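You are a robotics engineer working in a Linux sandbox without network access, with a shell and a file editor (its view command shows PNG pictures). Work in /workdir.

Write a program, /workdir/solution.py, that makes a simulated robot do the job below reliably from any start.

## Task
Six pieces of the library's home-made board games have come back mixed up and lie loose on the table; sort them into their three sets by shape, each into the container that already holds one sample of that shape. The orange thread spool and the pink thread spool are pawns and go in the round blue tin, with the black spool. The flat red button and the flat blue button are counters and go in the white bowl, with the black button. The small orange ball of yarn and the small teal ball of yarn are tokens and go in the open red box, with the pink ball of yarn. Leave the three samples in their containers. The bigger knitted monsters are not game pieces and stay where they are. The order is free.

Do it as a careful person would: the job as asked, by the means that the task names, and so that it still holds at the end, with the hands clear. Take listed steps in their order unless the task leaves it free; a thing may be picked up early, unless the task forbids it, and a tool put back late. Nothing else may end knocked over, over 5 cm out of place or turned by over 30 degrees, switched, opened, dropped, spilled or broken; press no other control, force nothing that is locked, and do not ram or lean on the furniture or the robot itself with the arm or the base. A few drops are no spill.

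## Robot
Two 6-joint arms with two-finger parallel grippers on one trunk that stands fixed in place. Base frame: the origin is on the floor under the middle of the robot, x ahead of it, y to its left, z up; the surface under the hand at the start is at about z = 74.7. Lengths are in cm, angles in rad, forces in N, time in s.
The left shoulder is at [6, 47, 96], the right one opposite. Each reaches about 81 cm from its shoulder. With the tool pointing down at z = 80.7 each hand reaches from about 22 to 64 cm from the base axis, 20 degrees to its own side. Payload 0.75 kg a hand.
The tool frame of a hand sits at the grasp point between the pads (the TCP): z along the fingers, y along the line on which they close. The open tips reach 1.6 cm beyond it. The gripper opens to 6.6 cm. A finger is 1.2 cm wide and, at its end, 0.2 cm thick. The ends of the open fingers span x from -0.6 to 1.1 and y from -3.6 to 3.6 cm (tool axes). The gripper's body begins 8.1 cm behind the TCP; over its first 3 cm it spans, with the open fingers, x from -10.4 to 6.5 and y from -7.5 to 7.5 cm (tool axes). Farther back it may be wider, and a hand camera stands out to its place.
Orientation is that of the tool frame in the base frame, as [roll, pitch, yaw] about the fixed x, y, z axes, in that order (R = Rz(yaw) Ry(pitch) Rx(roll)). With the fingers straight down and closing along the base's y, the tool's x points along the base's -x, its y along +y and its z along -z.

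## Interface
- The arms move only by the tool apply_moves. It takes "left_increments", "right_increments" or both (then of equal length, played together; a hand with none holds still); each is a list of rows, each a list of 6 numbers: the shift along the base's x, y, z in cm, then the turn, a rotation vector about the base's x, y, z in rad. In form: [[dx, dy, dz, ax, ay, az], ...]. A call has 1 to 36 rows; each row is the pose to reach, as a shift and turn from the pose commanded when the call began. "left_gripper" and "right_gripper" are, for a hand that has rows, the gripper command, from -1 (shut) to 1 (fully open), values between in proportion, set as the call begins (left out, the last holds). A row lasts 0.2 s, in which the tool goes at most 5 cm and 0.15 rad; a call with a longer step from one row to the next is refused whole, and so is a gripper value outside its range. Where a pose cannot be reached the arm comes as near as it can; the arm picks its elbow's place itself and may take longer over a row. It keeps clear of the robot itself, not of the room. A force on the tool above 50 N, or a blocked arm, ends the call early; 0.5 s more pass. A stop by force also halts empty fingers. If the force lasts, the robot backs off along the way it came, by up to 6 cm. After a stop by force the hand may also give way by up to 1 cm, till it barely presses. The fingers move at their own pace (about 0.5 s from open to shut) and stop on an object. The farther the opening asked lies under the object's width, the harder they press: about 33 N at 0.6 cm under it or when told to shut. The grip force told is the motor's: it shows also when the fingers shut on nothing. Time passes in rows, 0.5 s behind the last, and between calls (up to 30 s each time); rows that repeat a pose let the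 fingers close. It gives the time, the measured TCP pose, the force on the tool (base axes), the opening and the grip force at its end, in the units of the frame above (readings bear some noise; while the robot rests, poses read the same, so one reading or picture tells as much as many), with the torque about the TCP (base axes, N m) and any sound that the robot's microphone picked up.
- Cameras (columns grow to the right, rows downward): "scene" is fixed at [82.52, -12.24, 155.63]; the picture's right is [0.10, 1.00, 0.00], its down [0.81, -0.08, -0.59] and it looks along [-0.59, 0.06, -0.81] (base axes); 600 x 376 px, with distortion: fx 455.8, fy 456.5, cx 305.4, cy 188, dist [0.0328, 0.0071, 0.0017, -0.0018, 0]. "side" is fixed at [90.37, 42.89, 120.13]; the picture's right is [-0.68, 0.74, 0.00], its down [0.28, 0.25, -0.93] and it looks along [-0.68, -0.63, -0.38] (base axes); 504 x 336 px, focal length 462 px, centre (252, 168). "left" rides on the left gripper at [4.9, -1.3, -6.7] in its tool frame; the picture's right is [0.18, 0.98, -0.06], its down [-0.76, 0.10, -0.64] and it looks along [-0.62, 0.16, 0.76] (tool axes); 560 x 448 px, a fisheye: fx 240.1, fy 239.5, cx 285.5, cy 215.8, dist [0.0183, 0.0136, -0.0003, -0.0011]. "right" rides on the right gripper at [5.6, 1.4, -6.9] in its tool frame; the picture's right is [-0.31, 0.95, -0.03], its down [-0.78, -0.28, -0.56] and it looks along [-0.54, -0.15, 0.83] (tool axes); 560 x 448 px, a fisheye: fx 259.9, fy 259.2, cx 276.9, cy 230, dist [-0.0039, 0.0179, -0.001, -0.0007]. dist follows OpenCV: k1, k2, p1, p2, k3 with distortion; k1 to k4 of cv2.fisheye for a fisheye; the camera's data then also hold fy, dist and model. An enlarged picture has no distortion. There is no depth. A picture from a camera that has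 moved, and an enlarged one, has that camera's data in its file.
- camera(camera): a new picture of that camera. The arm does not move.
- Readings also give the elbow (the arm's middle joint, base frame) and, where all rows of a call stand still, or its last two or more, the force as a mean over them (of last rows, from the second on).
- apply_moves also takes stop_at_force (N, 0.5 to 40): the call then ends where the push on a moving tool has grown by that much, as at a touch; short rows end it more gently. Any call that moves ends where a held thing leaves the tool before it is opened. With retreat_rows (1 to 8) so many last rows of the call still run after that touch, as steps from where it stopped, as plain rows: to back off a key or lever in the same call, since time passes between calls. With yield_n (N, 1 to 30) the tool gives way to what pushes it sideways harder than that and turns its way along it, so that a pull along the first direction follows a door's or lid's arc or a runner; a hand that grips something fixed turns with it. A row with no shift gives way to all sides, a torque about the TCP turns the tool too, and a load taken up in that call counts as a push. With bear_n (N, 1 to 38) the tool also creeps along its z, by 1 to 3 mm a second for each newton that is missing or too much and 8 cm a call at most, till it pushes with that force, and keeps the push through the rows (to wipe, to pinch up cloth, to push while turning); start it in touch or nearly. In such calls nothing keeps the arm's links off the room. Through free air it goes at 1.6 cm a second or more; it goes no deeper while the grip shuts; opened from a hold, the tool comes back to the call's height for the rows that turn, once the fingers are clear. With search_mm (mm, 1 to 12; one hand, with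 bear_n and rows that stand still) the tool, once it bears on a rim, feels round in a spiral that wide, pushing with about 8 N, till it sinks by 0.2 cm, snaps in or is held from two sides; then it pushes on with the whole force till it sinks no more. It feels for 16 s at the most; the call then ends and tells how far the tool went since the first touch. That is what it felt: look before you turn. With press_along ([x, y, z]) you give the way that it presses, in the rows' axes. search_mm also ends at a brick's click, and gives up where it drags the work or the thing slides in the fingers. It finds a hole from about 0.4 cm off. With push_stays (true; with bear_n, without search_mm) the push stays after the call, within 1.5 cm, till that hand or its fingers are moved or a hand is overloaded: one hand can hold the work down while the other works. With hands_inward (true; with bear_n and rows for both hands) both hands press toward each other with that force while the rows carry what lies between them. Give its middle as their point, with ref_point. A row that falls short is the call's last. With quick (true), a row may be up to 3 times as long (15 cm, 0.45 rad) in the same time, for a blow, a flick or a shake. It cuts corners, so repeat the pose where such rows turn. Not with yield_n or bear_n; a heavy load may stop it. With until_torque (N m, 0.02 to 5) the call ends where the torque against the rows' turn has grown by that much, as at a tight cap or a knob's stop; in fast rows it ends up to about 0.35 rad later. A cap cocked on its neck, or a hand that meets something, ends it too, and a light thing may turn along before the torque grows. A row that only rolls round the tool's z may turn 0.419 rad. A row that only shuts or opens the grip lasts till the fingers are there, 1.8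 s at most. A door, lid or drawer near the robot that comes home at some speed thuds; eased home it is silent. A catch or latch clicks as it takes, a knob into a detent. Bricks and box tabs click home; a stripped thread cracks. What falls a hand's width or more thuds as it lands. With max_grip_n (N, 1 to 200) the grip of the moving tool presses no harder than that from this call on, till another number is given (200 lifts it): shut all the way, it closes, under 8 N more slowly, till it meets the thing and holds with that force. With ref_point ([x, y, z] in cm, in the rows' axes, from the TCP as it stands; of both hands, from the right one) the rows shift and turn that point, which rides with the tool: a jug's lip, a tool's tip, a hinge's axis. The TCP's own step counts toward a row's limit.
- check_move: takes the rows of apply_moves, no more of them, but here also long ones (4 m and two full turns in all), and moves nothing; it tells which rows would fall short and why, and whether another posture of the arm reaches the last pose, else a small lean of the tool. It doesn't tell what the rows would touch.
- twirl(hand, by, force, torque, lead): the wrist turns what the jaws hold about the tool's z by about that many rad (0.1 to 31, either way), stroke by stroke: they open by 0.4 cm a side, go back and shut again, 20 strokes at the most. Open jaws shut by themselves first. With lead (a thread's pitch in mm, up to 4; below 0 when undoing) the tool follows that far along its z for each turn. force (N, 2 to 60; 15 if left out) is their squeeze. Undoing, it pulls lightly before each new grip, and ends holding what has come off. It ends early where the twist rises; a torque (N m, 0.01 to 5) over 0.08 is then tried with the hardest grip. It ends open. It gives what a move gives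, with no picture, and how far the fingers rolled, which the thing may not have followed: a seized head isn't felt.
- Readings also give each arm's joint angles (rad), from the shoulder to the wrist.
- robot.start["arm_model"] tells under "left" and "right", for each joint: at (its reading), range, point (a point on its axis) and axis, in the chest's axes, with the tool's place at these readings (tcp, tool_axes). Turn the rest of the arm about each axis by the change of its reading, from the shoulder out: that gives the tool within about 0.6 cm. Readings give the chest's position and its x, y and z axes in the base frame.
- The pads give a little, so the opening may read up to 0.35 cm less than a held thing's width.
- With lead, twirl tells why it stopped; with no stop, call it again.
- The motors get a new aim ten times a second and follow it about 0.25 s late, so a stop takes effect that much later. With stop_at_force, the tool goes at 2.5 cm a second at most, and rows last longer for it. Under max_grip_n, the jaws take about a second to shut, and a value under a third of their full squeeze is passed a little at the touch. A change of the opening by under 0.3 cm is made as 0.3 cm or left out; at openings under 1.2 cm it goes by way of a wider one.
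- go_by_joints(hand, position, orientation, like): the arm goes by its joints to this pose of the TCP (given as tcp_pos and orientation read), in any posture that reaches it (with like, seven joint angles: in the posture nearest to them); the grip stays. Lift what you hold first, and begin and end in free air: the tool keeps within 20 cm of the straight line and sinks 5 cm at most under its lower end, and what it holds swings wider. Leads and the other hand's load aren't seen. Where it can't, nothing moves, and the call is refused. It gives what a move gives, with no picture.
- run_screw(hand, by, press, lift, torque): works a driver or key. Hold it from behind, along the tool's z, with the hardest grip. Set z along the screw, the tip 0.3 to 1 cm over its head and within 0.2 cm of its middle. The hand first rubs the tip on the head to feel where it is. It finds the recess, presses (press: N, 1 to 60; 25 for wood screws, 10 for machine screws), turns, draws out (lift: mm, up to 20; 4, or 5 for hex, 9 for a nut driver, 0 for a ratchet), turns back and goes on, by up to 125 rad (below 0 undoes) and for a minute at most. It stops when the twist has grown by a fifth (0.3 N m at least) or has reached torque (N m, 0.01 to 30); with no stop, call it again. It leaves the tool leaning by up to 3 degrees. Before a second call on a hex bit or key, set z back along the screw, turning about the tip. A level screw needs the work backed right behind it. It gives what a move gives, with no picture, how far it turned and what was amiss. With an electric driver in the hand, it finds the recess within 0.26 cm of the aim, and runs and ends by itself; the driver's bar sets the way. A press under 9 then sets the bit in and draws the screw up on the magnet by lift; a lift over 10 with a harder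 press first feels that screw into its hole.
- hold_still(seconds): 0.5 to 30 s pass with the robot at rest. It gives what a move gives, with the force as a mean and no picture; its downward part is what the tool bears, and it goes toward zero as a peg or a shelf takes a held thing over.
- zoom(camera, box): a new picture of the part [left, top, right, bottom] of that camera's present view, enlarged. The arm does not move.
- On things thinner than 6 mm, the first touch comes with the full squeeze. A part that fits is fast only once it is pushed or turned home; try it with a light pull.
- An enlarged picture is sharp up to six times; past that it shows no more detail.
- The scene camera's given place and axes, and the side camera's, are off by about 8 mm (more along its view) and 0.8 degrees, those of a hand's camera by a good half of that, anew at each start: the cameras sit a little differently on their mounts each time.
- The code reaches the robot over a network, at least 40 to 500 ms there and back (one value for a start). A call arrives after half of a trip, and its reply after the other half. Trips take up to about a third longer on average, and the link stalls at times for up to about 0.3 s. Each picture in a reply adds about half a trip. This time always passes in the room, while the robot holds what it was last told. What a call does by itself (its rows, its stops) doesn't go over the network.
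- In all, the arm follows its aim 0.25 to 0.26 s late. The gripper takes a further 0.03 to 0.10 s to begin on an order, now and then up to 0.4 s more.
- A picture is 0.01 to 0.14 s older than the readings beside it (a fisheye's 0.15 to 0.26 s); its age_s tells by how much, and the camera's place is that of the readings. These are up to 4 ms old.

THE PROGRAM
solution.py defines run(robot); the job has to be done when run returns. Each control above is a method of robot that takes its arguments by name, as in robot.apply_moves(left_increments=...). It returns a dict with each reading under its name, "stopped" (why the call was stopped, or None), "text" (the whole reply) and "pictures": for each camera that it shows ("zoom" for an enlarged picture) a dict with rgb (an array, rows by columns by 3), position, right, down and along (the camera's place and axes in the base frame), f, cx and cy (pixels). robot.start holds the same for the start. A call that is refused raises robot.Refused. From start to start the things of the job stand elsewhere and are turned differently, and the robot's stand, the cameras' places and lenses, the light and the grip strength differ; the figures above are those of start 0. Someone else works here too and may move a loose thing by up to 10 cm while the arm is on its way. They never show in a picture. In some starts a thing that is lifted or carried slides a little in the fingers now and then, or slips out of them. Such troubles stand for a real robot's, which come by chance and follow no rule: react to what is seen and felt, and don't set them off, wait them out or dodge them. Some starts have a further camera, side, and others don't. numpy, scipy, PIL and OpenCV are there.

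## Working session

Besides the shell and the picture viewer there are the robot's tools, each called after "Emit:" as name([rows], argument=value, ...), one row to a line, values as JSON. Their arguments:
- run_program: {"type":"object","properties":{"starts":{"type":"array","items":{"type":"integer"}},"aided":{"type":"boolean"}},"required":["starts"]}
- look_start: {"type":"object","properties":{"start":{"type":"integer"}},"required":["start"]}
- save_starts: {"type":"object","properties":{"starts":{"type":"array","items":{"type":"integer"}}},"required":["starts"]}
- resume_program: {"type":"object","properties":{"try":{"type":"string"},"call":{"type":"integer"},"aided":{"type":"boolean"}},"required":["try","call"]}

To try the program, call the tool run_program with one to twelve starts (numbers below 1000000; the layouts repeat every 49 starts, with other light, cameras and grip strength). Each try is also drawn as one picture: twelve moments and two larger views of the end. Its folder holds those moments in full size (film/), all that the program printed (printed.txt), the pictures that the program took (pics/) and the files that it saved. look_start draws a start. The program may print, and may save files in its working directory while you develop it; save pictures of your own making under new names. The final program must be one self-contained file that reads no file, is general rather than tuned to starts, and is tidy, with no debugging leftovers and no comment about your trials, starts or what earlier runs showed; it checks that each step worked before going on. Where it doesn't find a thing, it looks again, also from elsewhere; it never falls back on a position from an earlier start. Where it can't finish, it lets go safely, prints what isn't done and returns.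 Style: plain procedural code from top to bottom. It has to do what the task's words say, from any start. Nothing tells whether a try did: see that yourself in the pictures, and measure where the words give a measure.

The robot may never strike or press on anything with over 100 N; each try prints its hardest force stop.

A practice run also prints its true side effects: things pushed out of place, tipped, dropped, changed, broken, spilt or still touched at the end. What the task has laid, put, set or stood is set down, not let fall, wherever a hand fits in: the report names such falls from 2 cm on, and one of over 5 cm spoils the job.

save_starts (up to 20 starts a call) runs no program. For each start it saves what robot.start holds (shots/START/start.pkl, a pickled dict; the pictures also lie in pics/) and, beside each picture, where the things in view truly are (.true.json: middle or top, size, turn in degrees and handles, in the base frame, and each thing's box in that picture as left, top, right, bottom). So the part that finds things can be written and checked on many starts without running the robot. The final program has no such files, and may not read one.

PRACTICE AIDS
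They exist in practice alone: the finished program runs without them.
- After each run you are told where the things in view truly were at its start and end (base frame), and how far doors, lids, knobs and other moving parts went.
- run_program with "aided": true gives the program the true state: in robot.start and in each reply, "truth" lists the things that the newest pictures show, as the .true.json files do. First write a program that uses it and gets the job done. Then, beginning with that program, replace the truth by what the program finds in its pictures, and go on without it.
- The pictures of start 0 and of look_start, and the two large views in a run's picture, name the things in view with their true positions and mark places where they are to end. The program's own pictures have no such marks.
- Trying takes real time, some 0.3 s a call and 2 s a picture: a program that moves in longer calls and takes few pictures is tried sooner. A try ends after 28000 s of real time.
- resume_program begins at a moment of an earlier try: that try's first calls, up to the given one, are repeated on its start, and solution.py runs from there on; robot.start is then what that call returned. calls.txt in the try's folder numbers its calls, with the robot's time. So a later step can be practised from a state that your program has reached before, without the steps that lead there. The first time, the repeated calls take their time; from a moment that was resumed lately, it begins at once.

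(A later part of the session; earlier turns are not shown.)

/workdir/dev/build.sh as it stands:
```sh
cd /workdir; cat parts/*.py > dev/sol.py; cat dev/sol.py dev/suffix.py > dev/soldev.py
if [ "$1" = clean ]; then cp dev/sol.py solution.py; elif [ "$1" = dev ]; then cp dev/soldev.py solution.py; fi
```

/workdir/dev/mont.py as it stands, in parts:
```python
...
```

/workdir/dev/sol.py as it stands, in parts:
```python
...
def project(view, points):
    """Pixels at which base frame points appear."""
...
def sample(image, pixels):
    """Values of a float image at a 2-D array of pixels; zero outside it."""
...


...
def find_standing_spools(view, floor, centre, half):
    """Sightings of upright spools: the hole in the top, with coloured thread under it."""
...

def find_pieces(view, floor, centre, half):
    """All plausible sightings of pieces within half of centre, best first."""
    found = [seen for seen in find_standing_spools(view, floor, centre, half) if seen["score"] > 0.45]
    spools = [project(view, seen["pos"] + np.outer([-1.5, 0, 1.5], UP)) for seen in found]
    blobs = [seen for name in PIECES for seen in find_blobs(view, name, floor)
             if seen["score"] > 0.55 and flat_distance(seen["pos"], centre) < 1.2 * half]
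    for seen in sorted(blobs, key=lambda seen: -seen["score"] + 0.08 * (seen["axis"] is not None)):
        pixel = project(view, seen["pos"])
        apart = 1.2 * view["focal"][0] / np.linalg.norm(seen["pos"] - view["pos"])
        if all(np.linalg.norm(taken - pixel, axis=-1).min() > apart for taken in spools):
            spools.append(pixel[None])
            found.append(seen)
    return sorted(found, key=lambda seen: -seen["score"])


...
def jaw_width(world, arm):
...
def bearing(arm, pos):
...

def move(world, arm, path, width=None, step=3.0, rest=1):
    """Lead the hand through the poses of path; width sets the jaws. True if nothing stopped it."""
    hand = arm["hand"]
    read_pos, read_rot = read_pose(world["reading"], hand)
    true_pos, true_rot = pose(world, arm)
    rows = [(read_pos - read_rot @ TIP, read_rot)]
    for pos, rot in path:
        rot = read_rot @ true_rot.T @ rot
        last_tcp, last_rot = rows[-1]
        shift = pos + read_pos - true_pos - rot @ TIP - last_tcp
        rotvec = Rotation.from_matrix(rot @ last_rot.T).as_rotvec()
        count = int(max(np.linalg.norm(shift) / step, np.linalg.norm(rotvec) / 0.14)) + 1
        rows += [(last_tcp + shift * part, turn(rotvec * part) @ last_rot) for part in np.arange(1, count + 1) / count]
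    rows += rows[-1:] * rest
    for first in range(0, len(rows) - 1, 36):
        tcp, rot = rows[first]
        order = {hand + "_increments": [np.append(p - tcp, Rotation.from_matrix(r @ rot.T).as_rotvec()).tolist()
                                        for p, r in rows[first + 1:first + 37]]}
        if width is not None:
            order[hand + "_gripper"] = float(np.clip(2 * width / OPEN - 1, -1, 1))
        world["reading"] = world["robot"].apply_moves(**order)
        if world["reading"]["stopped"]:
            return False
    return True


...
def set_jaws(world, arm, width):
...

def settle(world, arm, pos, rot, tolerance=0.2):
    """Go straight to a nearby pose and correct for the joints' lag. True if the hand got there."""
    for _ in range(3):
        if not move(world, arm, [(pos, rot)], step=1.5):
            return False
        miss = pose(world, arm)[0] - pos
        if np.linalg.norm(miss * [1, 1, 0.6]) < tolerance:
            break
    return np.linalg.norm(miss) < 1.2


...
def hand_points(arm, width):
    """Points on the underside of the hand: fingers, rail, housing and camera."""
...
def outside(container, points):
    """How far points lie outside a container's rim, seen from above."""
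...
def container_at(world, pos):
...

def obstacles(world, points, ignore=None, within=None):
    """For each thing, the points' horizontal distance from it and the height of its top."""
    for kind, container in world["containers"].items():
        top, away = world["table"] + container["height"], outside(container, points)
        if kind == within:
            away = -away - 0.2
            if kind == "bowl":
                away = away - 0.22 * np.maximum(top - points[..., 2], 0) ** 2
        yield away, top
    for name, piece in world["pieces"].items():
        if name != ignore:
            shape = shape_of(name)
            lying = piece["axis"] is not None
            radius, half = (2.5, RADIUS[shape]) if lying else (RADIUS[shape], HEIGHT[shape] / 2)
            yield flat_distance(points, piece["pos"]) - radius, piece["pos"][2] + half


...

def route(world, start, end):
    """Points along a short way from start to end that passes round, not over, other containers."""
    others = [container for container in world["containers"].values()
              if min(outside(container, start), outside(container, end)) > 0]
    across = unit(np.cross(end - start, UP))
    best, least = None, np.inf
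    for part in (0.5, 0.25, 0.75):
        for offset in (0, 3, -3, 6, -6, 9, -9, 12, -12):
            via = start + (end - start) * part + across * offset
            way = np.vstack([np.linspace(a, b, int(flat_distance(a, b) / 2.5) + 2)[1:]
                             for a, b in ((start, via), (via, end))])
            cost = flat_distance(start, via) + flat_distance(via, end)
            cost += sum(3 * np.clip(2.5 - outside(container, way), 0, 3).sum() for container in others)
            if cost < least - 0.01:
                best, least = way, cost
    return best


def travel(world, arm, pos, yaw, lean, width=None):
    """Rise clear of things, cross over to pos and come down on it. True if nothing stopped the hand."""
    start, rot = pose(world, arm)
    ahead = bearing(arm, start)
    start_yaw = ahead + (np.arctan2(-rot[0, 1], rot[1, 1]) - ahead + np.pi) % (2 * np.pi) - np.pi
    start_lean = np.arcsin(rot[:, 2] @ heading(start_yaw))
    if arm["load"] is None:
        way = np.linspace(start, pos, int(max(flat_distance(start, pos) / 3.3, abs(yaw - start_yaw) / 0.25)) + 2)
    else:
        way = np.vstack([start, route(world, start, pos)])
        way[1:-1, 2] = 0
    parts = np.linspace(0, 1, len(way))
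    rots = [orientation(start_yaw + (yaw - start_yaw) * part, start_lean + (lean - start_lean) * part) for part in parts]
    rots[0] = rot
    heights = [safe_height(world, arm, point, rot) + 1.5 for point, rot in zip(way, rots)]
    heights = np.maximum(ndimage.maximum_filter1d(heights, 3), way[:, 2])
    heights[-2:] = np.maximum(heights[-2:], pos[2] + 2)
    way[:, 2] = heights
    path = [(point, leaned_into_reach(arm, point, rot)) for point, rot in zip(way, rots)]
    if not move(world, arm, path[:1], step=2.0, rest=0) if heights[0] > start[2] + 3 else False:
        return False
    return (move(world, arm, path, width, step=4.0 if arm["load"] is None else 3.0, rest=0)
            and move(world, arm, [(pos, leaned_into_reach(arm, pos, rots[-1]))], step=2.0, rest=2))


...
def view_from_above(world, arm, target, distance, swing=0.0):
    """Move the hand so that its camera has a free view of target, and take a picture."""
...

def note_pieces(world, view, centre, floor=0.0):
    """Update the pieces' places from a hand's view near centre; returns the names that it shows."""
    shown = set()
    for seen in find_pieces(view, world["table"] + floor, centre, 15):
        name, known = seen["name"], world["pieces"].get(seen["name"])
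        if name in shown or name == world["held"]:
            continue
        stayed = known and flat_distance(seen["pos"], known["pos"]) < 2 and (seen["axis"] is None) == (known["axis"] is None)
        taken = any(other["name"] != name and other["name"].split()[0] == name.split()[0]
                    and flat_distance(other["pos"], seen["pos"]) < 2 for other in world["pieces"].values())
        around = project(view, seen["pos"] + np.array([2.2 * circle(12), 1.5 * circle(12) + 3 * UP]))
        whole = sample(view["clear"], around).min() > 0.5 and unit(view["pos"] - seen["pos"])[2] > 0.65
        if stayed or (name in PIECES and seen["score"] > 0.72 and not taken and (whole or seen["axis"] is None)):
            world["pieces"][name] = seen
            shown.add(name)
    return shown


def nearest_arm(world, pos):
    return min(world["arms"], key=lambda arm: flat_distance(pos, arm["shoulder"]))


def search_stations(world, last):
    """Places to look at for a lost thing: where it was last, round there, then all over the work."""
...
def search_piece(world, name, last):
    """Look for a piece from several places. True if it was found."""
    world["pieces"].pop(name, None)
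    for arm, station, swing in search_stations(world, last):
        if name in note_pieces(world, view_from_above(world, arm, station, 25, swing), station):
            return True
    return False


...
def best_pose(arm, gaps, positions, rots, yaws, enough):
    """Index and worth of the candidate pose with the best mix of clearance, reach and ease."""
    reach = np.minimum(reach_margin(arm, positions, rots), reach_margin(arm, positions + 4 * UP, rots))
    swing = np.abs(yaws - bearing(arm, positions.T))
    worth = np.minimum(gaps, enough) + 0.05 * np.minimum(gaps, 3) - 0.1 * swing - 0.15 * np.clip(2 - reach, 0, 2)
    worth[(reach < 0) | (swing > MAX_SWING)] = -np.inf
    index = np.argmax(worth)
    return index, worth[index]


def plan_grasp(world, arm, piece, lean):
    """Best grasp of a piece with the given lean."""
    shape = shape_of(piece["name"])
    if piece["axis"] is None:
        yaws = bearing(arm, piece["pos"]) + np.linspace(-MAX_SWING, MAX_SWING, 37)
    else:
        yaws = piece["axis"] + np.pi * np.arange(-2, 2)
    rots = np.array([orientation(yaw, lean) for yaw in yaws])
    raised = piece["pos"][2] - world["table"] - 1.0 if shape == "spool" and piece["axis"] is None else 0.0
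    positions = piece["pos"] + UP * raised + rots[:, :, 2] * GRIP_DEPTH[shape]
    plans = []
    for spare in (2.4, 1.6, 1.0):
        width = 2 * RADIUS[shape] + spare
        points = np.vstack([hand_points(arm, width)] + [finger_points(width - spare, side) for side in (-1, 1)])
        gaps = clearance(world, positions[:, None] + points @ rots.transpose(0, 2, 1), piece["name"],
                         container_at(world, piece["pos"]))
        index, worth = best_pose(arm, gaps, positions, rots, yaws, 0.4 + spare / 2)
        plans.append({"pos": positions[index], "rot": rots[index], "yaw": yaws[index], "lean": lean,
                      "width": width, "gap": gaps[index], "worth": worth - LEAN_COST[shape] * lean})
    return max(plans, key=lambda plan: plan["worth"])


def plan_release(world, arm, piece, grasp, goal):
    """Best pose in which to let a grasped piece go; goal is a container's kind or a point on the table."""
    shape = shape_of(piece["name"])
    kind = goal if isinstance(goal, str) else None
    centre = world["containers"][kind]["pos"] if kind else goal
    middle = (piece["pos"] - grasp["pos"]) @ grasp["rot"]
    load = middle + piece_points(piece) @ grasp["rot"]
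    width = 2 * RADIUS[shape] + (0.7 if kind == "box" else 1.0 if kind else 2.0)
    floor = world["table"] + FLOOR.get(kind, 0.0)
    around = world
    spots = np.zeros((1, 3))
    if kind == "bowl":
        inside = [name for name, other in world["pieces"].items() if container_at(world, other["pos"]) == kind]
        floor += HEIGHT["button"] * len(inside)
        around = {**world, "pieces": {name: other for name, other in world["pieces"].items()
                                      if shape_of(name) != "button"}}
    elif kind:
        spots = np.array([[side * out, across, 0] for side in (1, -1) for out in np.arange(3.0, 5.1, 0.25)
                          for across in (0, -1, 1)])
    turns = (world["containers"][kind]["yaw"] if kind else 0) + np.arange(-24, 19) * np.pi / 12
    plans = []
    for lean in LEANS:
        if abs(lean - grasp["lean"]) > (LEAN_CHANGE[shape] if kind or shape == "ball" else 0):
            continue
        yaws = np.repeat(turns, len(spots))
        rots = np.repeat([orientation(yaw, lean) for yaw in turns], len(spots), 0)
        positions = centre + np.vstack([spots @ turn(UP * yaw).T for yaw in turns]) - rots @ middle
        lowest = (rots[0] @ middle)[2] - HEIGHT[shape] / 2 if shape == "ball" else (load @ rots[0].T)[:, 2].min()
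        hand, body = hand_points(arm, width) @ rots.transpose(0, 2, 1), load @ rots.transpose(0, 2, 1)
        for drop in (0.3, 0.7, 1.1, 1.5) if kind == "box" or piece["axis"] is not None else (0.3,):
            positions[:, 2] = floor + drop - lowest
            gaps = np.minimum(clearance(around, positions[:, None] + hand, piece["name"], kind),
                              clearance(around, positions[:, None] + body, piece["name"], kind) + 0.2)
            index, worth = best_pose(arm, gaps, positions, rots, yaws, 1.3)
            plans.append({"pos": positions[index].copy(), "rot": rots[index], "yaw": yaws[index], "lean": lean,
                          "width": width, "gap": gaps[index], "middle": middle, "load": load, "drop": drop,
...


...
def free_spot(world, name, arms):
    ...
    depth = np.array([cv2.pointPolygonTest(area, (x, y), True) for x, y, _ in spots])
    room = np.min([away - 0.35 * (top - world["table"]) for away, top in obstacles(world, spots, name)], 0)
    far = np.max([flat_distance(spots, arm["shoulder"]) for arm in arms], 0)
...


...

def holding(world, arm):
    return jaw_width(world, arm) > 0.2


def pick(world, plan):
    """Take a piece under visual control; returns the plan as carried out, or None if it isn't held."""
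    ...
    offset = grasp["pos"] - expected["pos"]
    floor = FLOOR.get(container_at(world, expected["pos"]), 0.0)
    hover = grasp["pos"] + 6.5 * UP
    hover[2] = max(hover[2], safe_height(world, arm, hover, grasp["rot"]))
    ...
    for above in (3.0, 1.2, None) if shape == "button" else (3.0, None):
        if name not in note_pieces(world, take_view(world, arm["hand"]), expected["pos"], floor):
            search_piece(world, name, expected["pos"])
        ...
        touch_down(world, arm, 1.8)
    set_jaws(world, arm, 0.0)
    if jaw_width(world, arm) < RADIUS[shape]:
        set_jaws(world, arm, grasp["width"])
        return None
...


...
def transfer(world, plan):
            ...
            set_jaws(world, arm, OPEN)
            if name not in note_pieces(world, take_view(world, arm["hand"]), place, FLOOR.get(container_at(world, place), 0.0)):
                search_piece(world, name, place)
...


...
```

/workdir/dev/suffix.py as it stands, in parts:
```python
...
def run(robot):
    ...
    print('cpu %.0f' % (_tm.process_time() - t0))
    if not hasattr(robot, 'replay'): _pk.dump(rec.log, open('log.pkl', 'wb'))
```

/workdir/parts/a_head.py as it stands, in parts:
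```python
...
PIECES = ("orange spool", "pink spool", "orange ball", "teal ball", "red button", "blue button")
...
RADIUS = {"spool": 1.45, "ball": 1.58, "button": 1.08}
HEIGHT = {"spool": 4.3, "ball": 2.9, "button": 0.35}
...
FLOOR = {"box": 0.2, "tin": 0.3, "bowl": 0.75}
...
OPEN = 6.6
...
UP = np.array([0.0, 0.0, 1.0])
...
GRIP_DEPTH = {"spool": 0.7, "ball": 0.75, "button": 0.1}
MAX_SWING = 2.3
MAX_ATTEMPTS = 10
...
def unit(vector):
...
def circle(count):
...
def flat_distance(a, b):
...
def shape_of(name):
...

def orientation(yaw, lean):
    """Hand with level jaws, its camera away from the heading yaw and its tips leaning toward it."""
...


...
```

```bash
cd /workdir && ls runs runs/005_start0/film; find runs -name log.pkl | xargs ls -la; sed -n 95,112p runs/005_start0/calls.txt | cut -c1-250; tail -5 runs/005_start0/printed.txt | cut -c1-200
```

```text
runs:
002_start0
003_start0
004_start2
004_start4
004_start5
005_start0

runs/005_start0/film:
00_0s.png
01_26s.png
02_62s.png
03_96s.png
04_139s.png
05_186s.png
06_277s.png
07_351s.png
08_440s.png
09_553s.png
10_742s.png
11_869s.png
-rw-r--r-- 1 agent agent 12388168 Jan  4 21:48 runs/002_start0/log.pkl
-rw-r--r-- 1 agent agent  1040707 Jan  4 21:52 runs/003_start0/log.pkl
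-rw-r--r-- 1 agent agent 18023690 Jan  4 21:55 runs/004_start2/log.pkl
-rw-r--r-- 1 agent agent 10347499 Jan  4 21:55 runs/004_start4/log.pkl
-rw-r--r-- 1 agent agent 18020093 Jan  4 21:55 runs/004_start5/log.pkl
95 175.6 s apply_moves
96 176.6 s apply_moves
97 176.8 s camera
98 178.1 s apply_moves
99 179.1 s apply_moves
100 180.1 s apply_moves
101 186.2 s apply_moves
102 188.2 s apply_moves
103 205.7 s apply_moves
104 206.7 s apply_moves
105 207.8 s apply_moves
106 207.9 s camera
107 209.4 s apply_moves
108 210.6 s apply_moves
109 210.6 s camera
110 211.9 s apply_moves
111 212.9 s apply_moves
112 213.9 s apply_moves
  #429 note_pieces orange ball[34.86 -6.54 76.09] 0.99
  #434 note_pieces teal ball[43.61 -6.87 76.09] 0.99; blue button[53.89 -8.69 74.81] 1.00
  #434 search_piece True
Not sorted: orange ball, teal ball.
cpu 319
```

View /workdir/runs/005_start0/film.png

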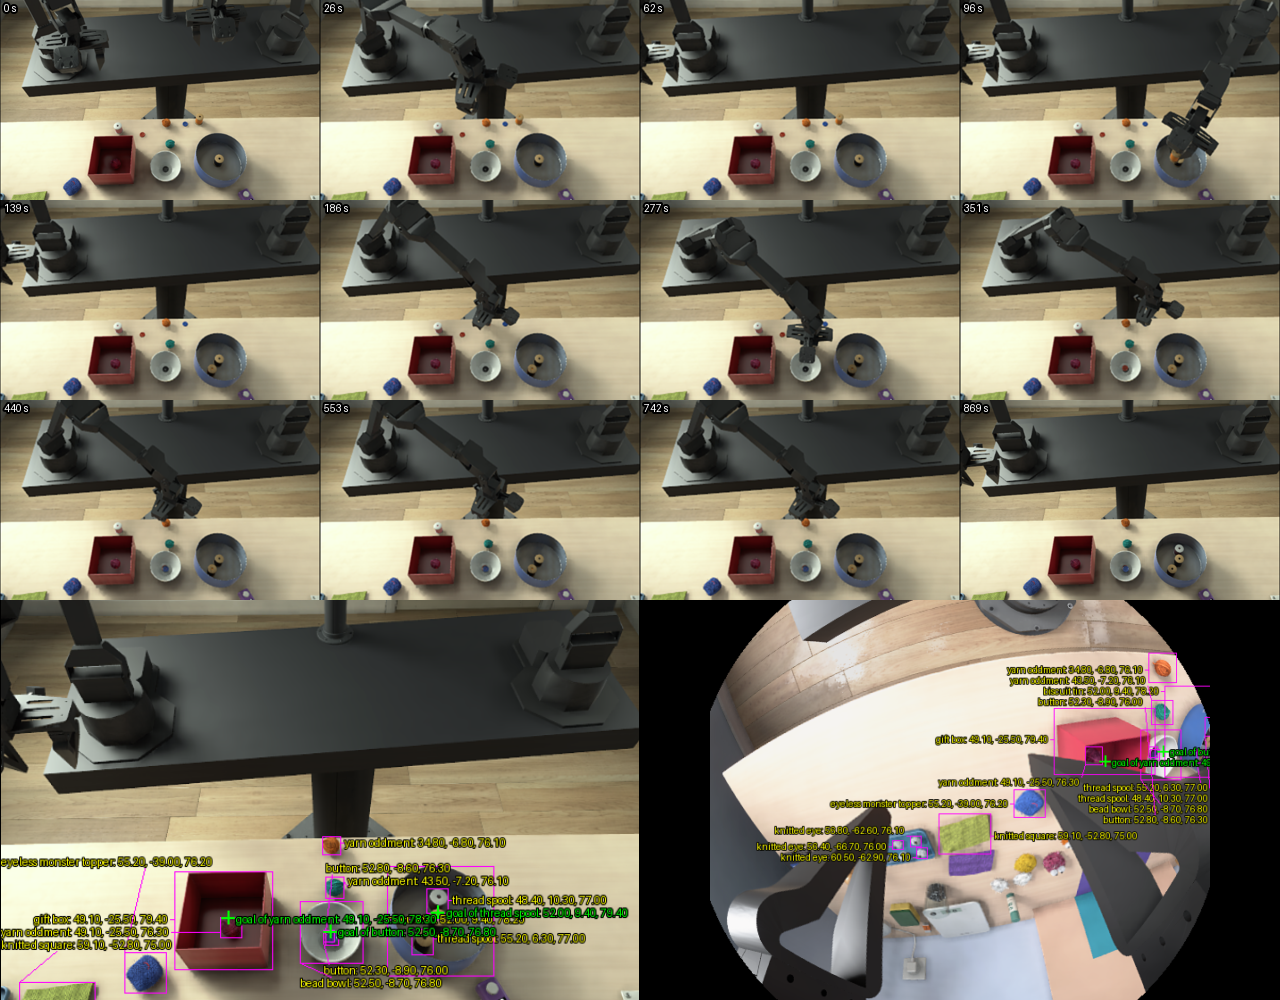

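```bash
cd /workdir && cat > solution.py <<'EOF'
import numpy as np
def run(robot):
    z=[[0,0,0,0,0,0]]
    def show(tag,r): print(tag, 'w',r['right_width'],'gf',r['right_grasp_force'],'pos',r['right_tcp_pos'],'F',r['right_force'],r['stopped'])
    show('start',robot.start)
    robot.camera(camera='right')
    for w in (4.0,3.4,3.0,2.6,2.2,1.8):
        r=robot.apply_moves(right_increments=z*3,right_gripper=2*w/6.6-1); show('cmd %.1f'%w,r)
        if w in (3.0,2.2): robot.camera(camera='right')
    r=robot.apply_moves(right_increments=z*3,right_gripper=0.5); show('open',r)
    for n in (3,6,10,15,200):
        r=robot.apply_moves(right_increments=z*6,right_gripper=-1,max_grip_n=n); show('max %d'%n,r)
        robot.camera(camera='right')
    print(r['text'])
    r=robot.apply_moves(right_increments=z*3,right_gripper=0.5); show('open',r)
    r=robot.apply_moves(right_increments=z*6,right_gripper=-1,max_grip_n=8); show('max 8',r)
    r=robot.apply_moves(right_increments=[[0,0,k,0,0,0] for k in (1,2,4,6,8,8)]); show('up',r)
    robot.camera(camera='right')
    robot.zoom(camera='scene',box=[260,170,360,260])
    robot.camera(camera='side')
EOF
```

```text
(no output)
```

Emit:
resume_program(try="005_start0", call=88)

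```text
start 0: the program ran to its end; ended at 180 s after 26 calls; force stops 0; side effects: oddment orange is still touched; picture: runs/006_start0/film.png
truly, at the start (base frame, cm): thread spool middle [35.0, 6.1, 76.7], turned -78.0 degrees; biscuit tin middle [52.0, 9.4, 78.2], turned -95.0 degrees; thread spool middle [35.8, -24.6, 76.7], turned 43.0 degrees; button middle [38.3, -15.9, 74.8], turned -57.0 degrees; bead bowl middle [52.5, -8.7, 76.8], turned -95.0 degrees; button middle [35.4, 0.8, 74.8], turned 48.0 degrees; yarn oddment middle [34.9, -6.5, 76.1]; gift box middle [49.1, -25.5, 79.4], turned -95.0 degrees; yarn oddment middle [43.7, -6.2, 76.1]; yarn oddment middle [49.1, -25.5, 76.3]; thread spool middle [52.0, 9.4, 77.0], turned -95.0 degrees; eyeless monster topper middle [55.2, -39.0, 76.2], turned -140.0 degrees; button middle [52.5, -8.7, 75.6], turned -95.0 degrees
truly, at the end (base frame, cm): thread spool middle [55.2, 6.3, 77.0], turned -69.0 degrees; biscuit tin middle [52.0, 9.4, 78.2], turned -95.0 degrees; thread spool middle [35.8, -24.6, 76.7], turned 43.0 degrees; button middle [38.3, -15.9, 74.8], turned -57.0 degrees; bead bowl middle [52.5, -8.7, 76.8], turned -95.0 degrees; button middle [35.4, 0.8, 74.8], turned 48.0 degrees; yarn oddment middle [34.7, -6.9, 82.4]; gift box middle [49.1, -25.5, 79.4], turned -95.0 degrees; yarn oddment middle [43.7, -6.2, 76.1]; button middle [52.5, -8.7, 75.6], turned -95.0 degrees; thread spool middle [52.0, 9.4, 77.0], turned -95.0 degrees; yarn oddment middle [49.1, -25.5, 76.3]; row counter button middle [63.4, 15.4, 77.1], slid to -0.0 (shut 0.0, open 0.4); row counter middle [64.4, 15.7, 75.8], turned -71.0 degrees; eyeless monster topper middle [55.2, -39.0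, 76.2], turned -140.0 degrees; yarn strand middle [72.0, 6.1, 74.8]
truly, parts that move: needle ring turns from 0 (shut) to 360 (open) degrees: 0 at the start, 0 to 0 on the way, 0 at the end; knitting mill crank turns from 0 (shut) to 360 (open) degrees: 0 at the start, 0 to 0 on the way, 0 at the end; row counter button slides from 0 (shut) to 4 (open) mm: -0 at the start, -0 to -0 on the way, -0 at the end
start w 5.6 gf 0.0 pos [35.26, -6.93, 76.37] F [-4.0, -6.2, 2.5] None
cmd 4.0 w 4.0 gf 0.1 pos [35.34, -6.97, 76.38] F [-6.4, -8.9, 4.0] None
cmd 3.4 w 3.4 gf 0.1 pos [35.3, -6.91, 76.36] F [-3.9, -5.8, 2.6] None
cmd 3.0 w 3.01 gf 0.4 pos [35.29, -6.92, 76.4] F [-11.3, -15.4, 1.9] None
cmd 2.6 w 2.45 gf 1.1 pos [35.28, -6.84, 76.43] F [-3.0, -2.9, 2.4] None
cmd 2.2 w 2.11 gf 2.1 pos [35.27, -6.85, 76.43] F [-7.7, -11.0, 0.8] None
cmd 1.8 w 1.69 gf 3.2 pos [35.24, -6.89, 76.43] F [-11.0, -13.9, 2.2] None
open w 4.9 gf 0.1 pos [35.25, -6.83, 76.43] F [-1.2, -1.4, 1.7] None
max 3 w 2.07 gf 2.2 pos [35.32, -6.8, 76.45] F [-8.2, -10.6, 2.8] None
max 6 w 1.58 gf 3.4 pos [35.32, -6.8, 76.45] F [-7.3, -11.2, 3.1] None
max 10 w 1.12 gf 8.4 pos [35.32, -6.8, 76.45] F [-7.4, -11.0, 3.0] None
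max 15 w 0.79 gf 16.3 pos [35.32, -6.8, 76.45] F [-8.1, -10.1, 3.0] None
max 200 w 0.77 gf 16.0 pos [35.32, -6.8, 76.45] F [-8.0, -10.4, 3.3] None
t: 171.8
left_tcp_pos: [33.02, 46.93, 103.03]
left_orientation: [-3.142, 0.052, -3.1]
left_force: [11.5, -0.3, 4.0]
left_mean force: [11.77, 0.02, 4.47]
left_moment: [-0.09, 0.3, 0.02]
left_width: 6.55
left_grasp_force: 0.1
left_joint angles: [0.003, -0.321, 0.0, 2.004, -0.002, 1.407, 0.044]
left_elbow: [2.2, 47.01, 126.3]
right_tcp_pos: [35.32, -6.8, 76.45]
right_orientation: [-3.135, -0.023, -2.25]
right_force: [-8.0, -10.4, 3.3]
right_mean force: [-7.83, -10.88, 2.91]
right_moment: [0.19, -0.2, 0.05]
right_width: 0.77
right_grasp_force: 16.0
right_joint angles: [0.942, 0.78, 0.0, 1.382, -0.007, 1.004, 0.054]
right_elbow: [20.91, -26.5, 113.1]
right joints allow a turn about the tool's z of: [2.967, -2.967]
chest position: [0.0, 0.0, 95.98]
chest axes: [[1.0, 0.0, 0.0], [0.0, 1.0, 0.0], [0.0, 0.0, 1.0]]
open w 4.95 gf 0.0 pos [35.32, -6.8, 76.45] F [-8.1, -11.4, 3.0] None
max 8 w 1.4 gf 5.4 pos [35.33, -6.8, 76.45] F [-8.3, -11.1, 2.0] None
up w 1.4 gf 4.6 pos [35.08, -7.14, 82.66] F [-2.2, -2.6, -9.1] None
```

```bash
cd /workdir && ls runs/006_start0/pics/*.png && python dev/mont.py /tmp/m.png 4 0.6 $(ls runs/006_start0/pics/*.png | tail -11)
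```

```text
runs/006_start0/pics/107_right.png
runs/006_start0/pics/112_right.png
runs/006_start0/pics/115_right.png
runs/006_start0/pics/120_right.png
runs/006_start0/pics/122_right.png
runs/006_start0/pics/124_right.png
runs/006_start0/pics/126_right.png
runs/006_start0/pics/128_right.png
runs/006_start0/pics/133_right.png
runs/006_start0/pics/134_zoom.png
runs/006_start0/pics/135_side.png
```

View /tmp/m.png

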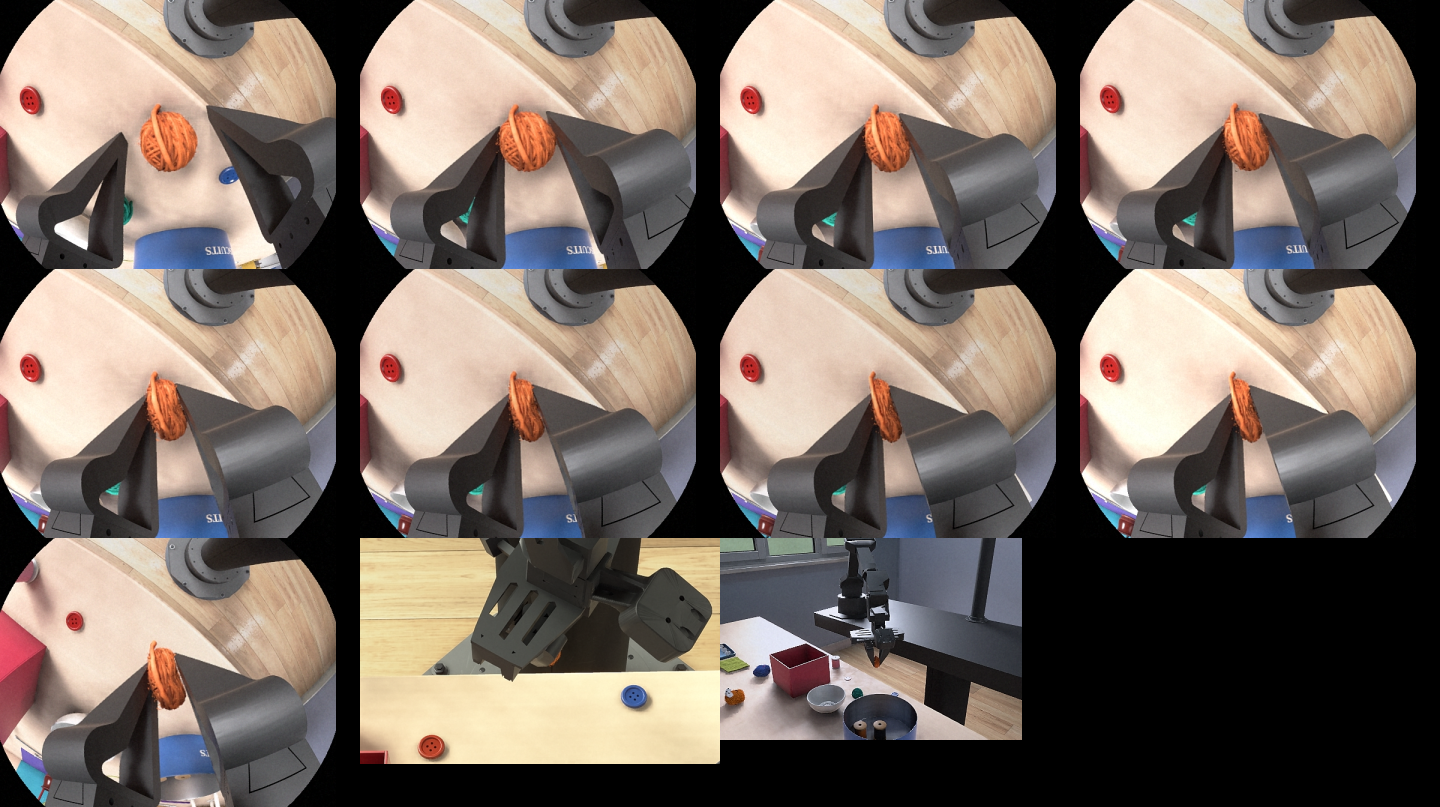

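```bash
cd /workdir && grep -n -A42 "transfer.*pink spool" runs/005_start0/printed.txt | cut -c1-200 | tail -62; ls runs/005_start0/pics/*.png | tail -16
```

```text
177:#354 transfer t=753 right pink spool[ 35.85 -24.65  76.69] 0.92 -> [38.6  -0.1  74.64]
178-   grasp [ 35.93 -24.63  77.04] yaw 0.26 lean 0.12 w 5.3 gap 3.27
179-   release [38.64 -0.03 77.44] yaw 1.05 lean 0.12 w 4.9 gap 3.42 drop 0.3
180-  #358 note_pieces pink spool[ 35.85 -24.4   76.64] 0.80
181-  #360 note_pieces pink spool[ 35.8  -24.41  76.64] 0.89
182-  #362 pick True width 2.48 at [ 35.73 -24.38  76.88]
183-  #366 note_pieces orange ball[34.85 -6.46 76.09] 1.00; teal ball[43.64 -6.94 76.09] 0.96
184-  #375 touch_down True h 2.18 F [-13.4, -19.0, 5.7]
185-  #378 set_down True [38.64 -0.03 77.44] yaw 1.05 lean 0.12 w 4.9 gap 3.42 drop 0.3
186-  #380 note_pieces pink spool[38.83  0.13 76.64] 0.91; orange ball[34.83 -6.46 76.09] 1.00
187:#380 transfer t=787 left pink spool[38.83  0.13 76.64] 0.91 -> tin
188-   grasp [38.83  0.13 76.94] yaw -0.96 lean 0.00 w 5.3 gap 2.50
189-   release [49.65 12.25 77.69] yaw -0.79 lean 0.00 w 3.9 gap 1.06 drop 0.3
190-  #385 note_pieces pink spool[38.74  0.23 76.74] 0.80; orange ball[34.88 -6.52 76.09] 1.00
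191-  #387 note_pieces pink spool[38.76  0.25 76.59] 0.93; orange ball[34.78 -6.4  76.09] 0.61
192-  #390 settle True 3 miss [-0.06 -0.01 -0.18] [ 0.04  0.26 -0.25]
193-  #391 pick True width 2.47 at [38.74  0.22 76.7 ]
194-  #395 locate_container tin True [52.05  9.85 74.64] size 8.02 yaw 0.00 score 0.57
195-  #399 settle True 3 miss [-0.17  0.14 -0.28] [0.16 0.05 0.  ]
196-  #409 touch_down True h 2.32 F [-1.6, 3.2, 8.3]
197-  #412 set_down True [48.19 10.89 77.69] yaw -0.26 lean 0.00 w 3.9 gap 1.05 drop 0.3
198-  #414 note_pieces orange spool[55.26  6.55 77.04] 0.85
199-#414 search_piece pink spool [48.19 10.89 77.09]
200-  #417 note_pieces black spool[52.34  9.59 76.59] 0.51; orange spool[55.56  6.38 76.59] 0.87
201-  #420 note_pieces 
202-  #423 note_pieces orange spool[55.22  6.57 76.79] 0.92; black spool[52.1   9.91 76.99] 0.66
203-  #426 note_pieces 
204-  #429 note_pieces orange ball[34.86 -6.54 76.09] 0.99
205-  #434 note_pieces teal ball[43.61 -6.87 76.09] 0.99; blue button[53.89 -8.69 74.81] 1.00
206-  #434 search_piece True
207-Not sorted: orange ball, teal ball.
208-cpu 319
runs/005_start0/pics/391_right.png
runs/005_start0/pics/393_right.png
runs/005_start0/pics/400_right.png
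runs/005_start0/pics/402_right.png
runs/005_start0/pics/408_right.png
runs/005_start0/pics/423_right.png
runs/005_start0/pics/428_left.png
runs/005_start0/pics/430_left.png
runs/005_start0/pics/438_left.png
runs/005_start0/pics/458_left.png
runs/005_start0/pics/461_left.png
runs/005_start0/pics/464_left.png
runs/005_start0/pics/467_left.png
runs/005_start0/pics/470_left.png
runs/005_start0/pics/473_left.png
runs/005_start0/pics/478_right.png
```

```bash
cd /workdir && python dev/mont.py /tmp/m.png 3 0.9 $(ls runs/005_start0/pics/*.png | tail -8 | head -6); cat runs/005_start0/pics/458_left.json
```

```text
{"position": [43.42, 9.39, 95.46], "right": [0.052, 0.9982, 0.0307], "down": [0.727, -0.0589, 0.6842], "along": [0.6847, -0.0133, -0.7287], "f": 240.1, "cx": 285.5, "cy": 215.8, "fy": 239.5, "dist": [0.0183, 0.0136, -0.0003, -0.0011], "model": "fisheye", "age_s": 0.228}
```

View /tmp/m.png

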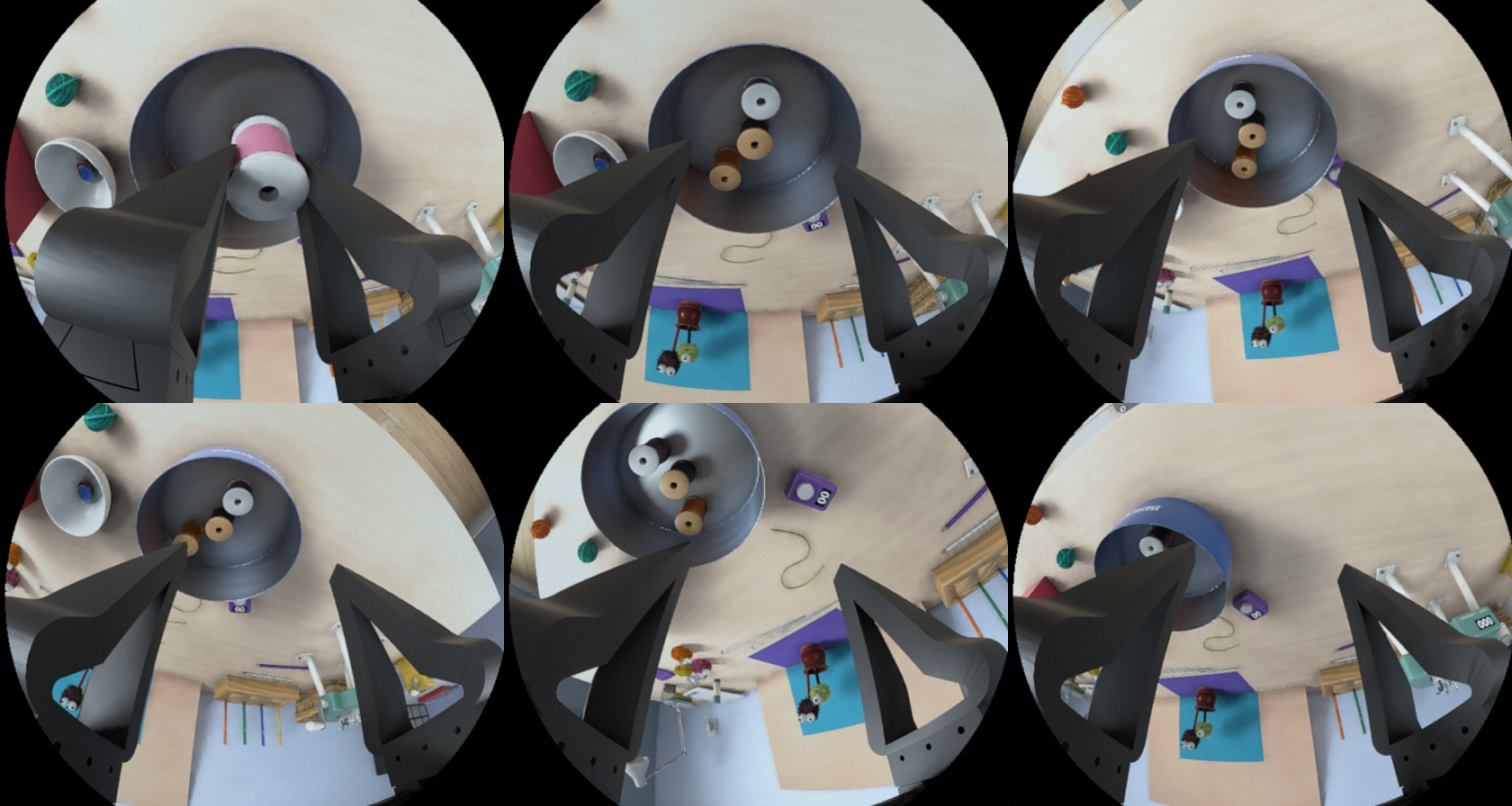

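```bash
cd /workdir && python - <<'EOF'
import re
def sub(path, old, new):
    s=open(path).read(); assert s.count(old)==1, (path, old, s.count(old)); open(path,'w').write(s.replace(old,new))
def between(path, a, b, new):
    s=open(path).read(); i=s.index(a); j=s.index(b,i) if b else len(s); open(path,'w').write(s[:i]+new+s[j:])

sub('parts/a_head.py','MAX_SWING = 2.3','GRIP_FORCE = {"spool": 25, "ball": 7, "button": 25}\nMAX_SWING = 2.3')

between('parts/c_find.py','def find_pieces(','    blobs = [seen for name','''def is_where_expected(seen, known):
    piece = known.get(seen["name"])
    return bool(piece) and flat_distance(seen["pos"], piece["pos"]) < 1.8 and lying(seen) == lying(piece)


def find_pieces(view, floor, centre, half, known=None):
    """All plausible sightings of pieces within half of centre, best first.

    A spool's top is enough where that spool is known to stand, as its thread may lie in the shade."""
    found = [seen for seen in find_standing_spools(view, floor, centre, half)
             if seen["score"] > 0.45 or is_where_expected(seen, known or {})]
    spools = [project(view, seen["pos"] + np.outer([-1.5, 0, 1.5], UP)) for seen in found]
''')
sub('parts/a_head.py','def orientation(','''def lying(piece):
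    """Whether a piece is a spool on its side; "axis" is then the heading of its axis."""
    return piece["axis"] is not None


def orientation(''')

sub('parts/d_arm.py','def move(world, arm, path, width=None, step=3.0, rest=1):','def move(world, arm, path, width=None, step=3.0, rest=1, **options):')
sub('parts/d_arm.py','''        world["reading"] = world["robot"].apply_moves(**order)
''','''        try:
            world["reading"] = world["robot"].apply_moves(**order, **options)
        except world["robot"].Refused:
            return False
''')
sub('parts/d_arm.py','def settle(','''def grip(world, arm, shape):
    """Shut the jaws with a force that suits the shape. True if something is between them."""
    move(world, arm, [], width=0.0, rest=7, max_grip_n=GRIP_FORCE[shape])
    return holding(world, arm)


def holding(world, arm):
    return jaw_width(world, arm) > 0.2


def settle(''')
between('parts/d_arm.py','def obstacles(','def route(','''def obstacles(world, ignore=None):
    """The containers and, as upright cylinders, the pieces."""
    things = list(world["containers"].values())
    for name, piece in world["pieces"].items():
        shape = shape_of(name)
        radius, half = (2.5, RADIUS[shape]) if lying(piece) else (RADIUS[shape], HEIGHT[shape] / 2)
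        if name != ignore:
            things.append({"kind": shape, "pos": piece["pos"], "size": radius, "height": half, "yaw": 0.0})
    return things


def top_of(thing):
    return thing["pos"][2] + thing["height"]


def clearance(things, points, within=None):
    """Least distance, up to ROOMY, from each set of points to the things; it holds for a descent, too.

    The points have to keep to the inside of the container named by within."""
    gaps = np.full(len(points), ROOMY)
    for thing in things:
        low = points[:, points[..., 2].min(0) < top_of(thing) + ROOMY]
        away, above = outside(thing, low), low[..., 2] - top_of(thing)
        if thing["kind"] == within:
            away = -away - 0.2 - (0.22 * np.minimum(above, 0) ** 2 if within == "bowl" else 0)
        gap = np.hypot(np.maximum(away, 0), np.maximum(above, 0)) + np.minimum(np.maximum(away, above), 0)
        gaps = np.minimum(gaps, gap.min(-1, initial=ROOMY))
    return gaps


def safe_height(world, arm, pos, rot):
    """Height of the fingertips at which the hand and its load pass over everything near pos."""
    points = hand_points(arm, OPEN)
    if arm["load"] is not None:
        points = np.vstack([hand_points(arm, jaw_width(world, arm)), arm["load"]])
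    points = points @ rot.T
    height = world["table"] + (7.0 if arm["load"] is None else 2.5) - points[:, 2].min()
    for thing in obstacles(world):
        height = np.max((top_of(thing) + 1.8 - points[:, 2])[outside(thing, points + pos) < 2.5], initial=height)
    return height


''')
sub('parts/a_head.py','MAX_SWING = 2.3','ROOMY = 3.0\nMAX_SWING = 2.3')
sub('parts/d_arm.py','''    if not move(world, arm, path[:1], step=2.0, rest=0) if heights[0] > start[2] + 3 else False:''','''    if heights[0] > start[2] + 3 and not move(world, arm, path[:1], step=2.0, rest=0):''')

between('parts/e_look.py','def note_pieces(','def nearest_arm(','''def resting_place(world, view, pos, floor):
    """A sighting made for a floor of that height, moved along its ray onto the floor that is under it."""
    ray = (pos - view["pos"]) / (pos[2] - view["pos"][2])
    inside = [pos + ray * (FLOOR[kind] - floor) for kind in world["containers"]
              if container_at(world, pos + ray * (FLOOR[kind] - floor)) == kind]
    return inside[0] if inside else pos - ray * floor


def note_pieces(world, view, centre):
    """Update the pieces' places from a hand's view near centre; returns the names that it shows."""
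    floor = FLOOR.get(container_at(world, centre), 0.0)
    pieces, shown = world["pieces"], set()
    for seen in find_pieces(view, world["table"] + floor, centre, 15, pieces):
        name = seen["name"]
        pos = seen["pos"] = resting_place(world, view, seen["pos"], floor)
        if name in shown or name == world["held"] or unit(view["pos"] - pos)[2] < 0.6:
            continue
        if is_where_expected(seen, pieces):
            shown.add(name)
            if seen["score"] > 0.7 or flat_distance(pos, pieces[name]["pos"]) > 0.8:
                pieces[name] = seen
            continue
        taken = any(other != name and other.split()[0] == name.split()[0]
                    and flat_distance(pieces[other]["pos"], pos) < 2 for other in pieces)
        around = project(view, pos + np.array([2.2 * circle(12), 1.5 * circle(12) + 3 * UP]))
        whole = sample(view["clear"], around).min() > 0.5
        if name in PIECES and seen["score"] > 0.72 and not taken and (whole or not lying(seen)):
            shown.add(name)
            pieces[name] = seen
    return shown


''')
sub('parts/e_look.py','''    world["pieces"].pop(name, None)
    for arm, station, swing in search_stations(world, last):
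        if name in note_pieces(world, view_from_above(world, arm, station, 25, swing), station):
            return True
    return False''','''    for arm, station, swing in search_stations(world, last):
        if name in note_pieces(world, view_from_above(world, arm, station, 25, swing), station):
            return True
    world["pieces"].pop(name, None)
    return False''')

sub('parts/f_plan.py','''        gaps = clearance(world, positions[:, None] + points @ rots.transpose(0, 2, 1), piece["name"],
                         container_at(world, piece["pos"]))''','''        gaps = clearance(things, positions[:, None] + points @ rots.transpose(0, 2, 1), within)''')
sub('parts/f_plan.py','''    plans = []
    for spare in''','''    things, within = obstacles(world, piece["name"]), container_at(world, piece["pos"])
    plans = []
    for spare in''')
sub('parts/f_plan.py','''    around = world
''','''    things = [thing for thing in obstacles(world, piece["name"]) if outside(thing, centre) < 2 * thing["height"] + 8]
''')
between('parts/f_plan.py','        inside = [name for name, other','    elif kind:','''        floor += HEIGHT["button"] * sum(container_at(world, other["pos"]) == kind for other in world["pieces"].values())
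        things = [thing for thing in things if thing["kind"] != "button"]
''')
sub('parts/f_plan.py','''np.arange(-24, 19) * np.pi / 12
''','''np.arange(-24, 19) * np.pi / 12
    turns = turns[np.abs(turns - bearing(arm, centre)) < MAX_SWING]
''')
sub('parts/f_plan.py','''            gaps = np.minimum(clearance(around, positions[:, None] + hand, piece["name"], kind),
                              clearance(around, positions[:, None] + body, piece["name"], kind) + 0.2)''','''            gaps = np.minimum(clearance(things, positions[:, None] + hand, kind),
                              clearance(things, positions[:, None] + body, kind) + (0.9 if shape == "ball" else 0.2))''')
sub('parts/f_plan.py','''np.min([away - 0.35 * (top - world["table"]) for away, top in obstacles(world, spots, name)], 0)''','''np.min([outside(thing, spots) - 0.35 * (top_of(thing) - world["table"])
                   for thing in obstacles(world, name)], 0)''')
sub('parts/f_plan.py','0.05 * np.minimum(gaps, 3)','0.05 * gaps')

between('parts/g_act.py','def holding(','def pick(','')
sub('parts/g_act.py','''    floor = FLOOR.get(container_at(world, expected["pos"]), 0.0)
''','')
sub('parts/g_act.py','expected["pos"], floor):','expected["pos"]):')
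sub('parts/g_act.py','''    set_jaws(world, arm, 0.0)
    if jaw_width(world, arm) < RADIUS[shape]:''','''    if not grip(world, arm, shape) or jaw_width(world, arm) < (0.5 if shape == "ball" else RADIUS[shape]):''')
sub('parts/g_act.py',', place, FLOOR.get(container_at(world, place), 0.0)):',', place):')
sub('parts/g_act.py','''        set_jaws(world, arm, 0.0)
        if not holding(world, arm):
            break''','''        if not grip(world, arm, shape_of(name)):
            break''')
sub('dev/suffix.py',"_pk.dump(rec.log, open('log.pkl', 'wb'))","_pk.dump([(n, k, {**r, 'pictures': {c: {**p, 'rgb': None} for c, p in r.get('pictures', {}).items()}}) for n, k, r in rec.log], open('log.pkl', 'wb'))")
EOF
cat > dev/ed.py <<'EOF'
def sub(path, old, new):
    path='/workdir/'+path
    s=open(path).read(); assert s.count(old)==1, (path, old, s.count(old)); open(path,'w').write(s.replace(old,new))
def between(path, a, b, new):
    path='/workdir/'+path
    s=open(path).read(); assert s.count(a)==1,(a,s.count(a)); i=s.index(a); j=s.index(b,i) if b else len(s); open(path,'w').write(s[:i]+new+s[j:])
EOF
sh dev/build.sh dev; python -m pyflakes dev/sol.py 2>&1 | head; python -c "import sys; sys.path.insert(0,'dev'); import sol"
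```

```text
python3.13: No module named pyflakes
```

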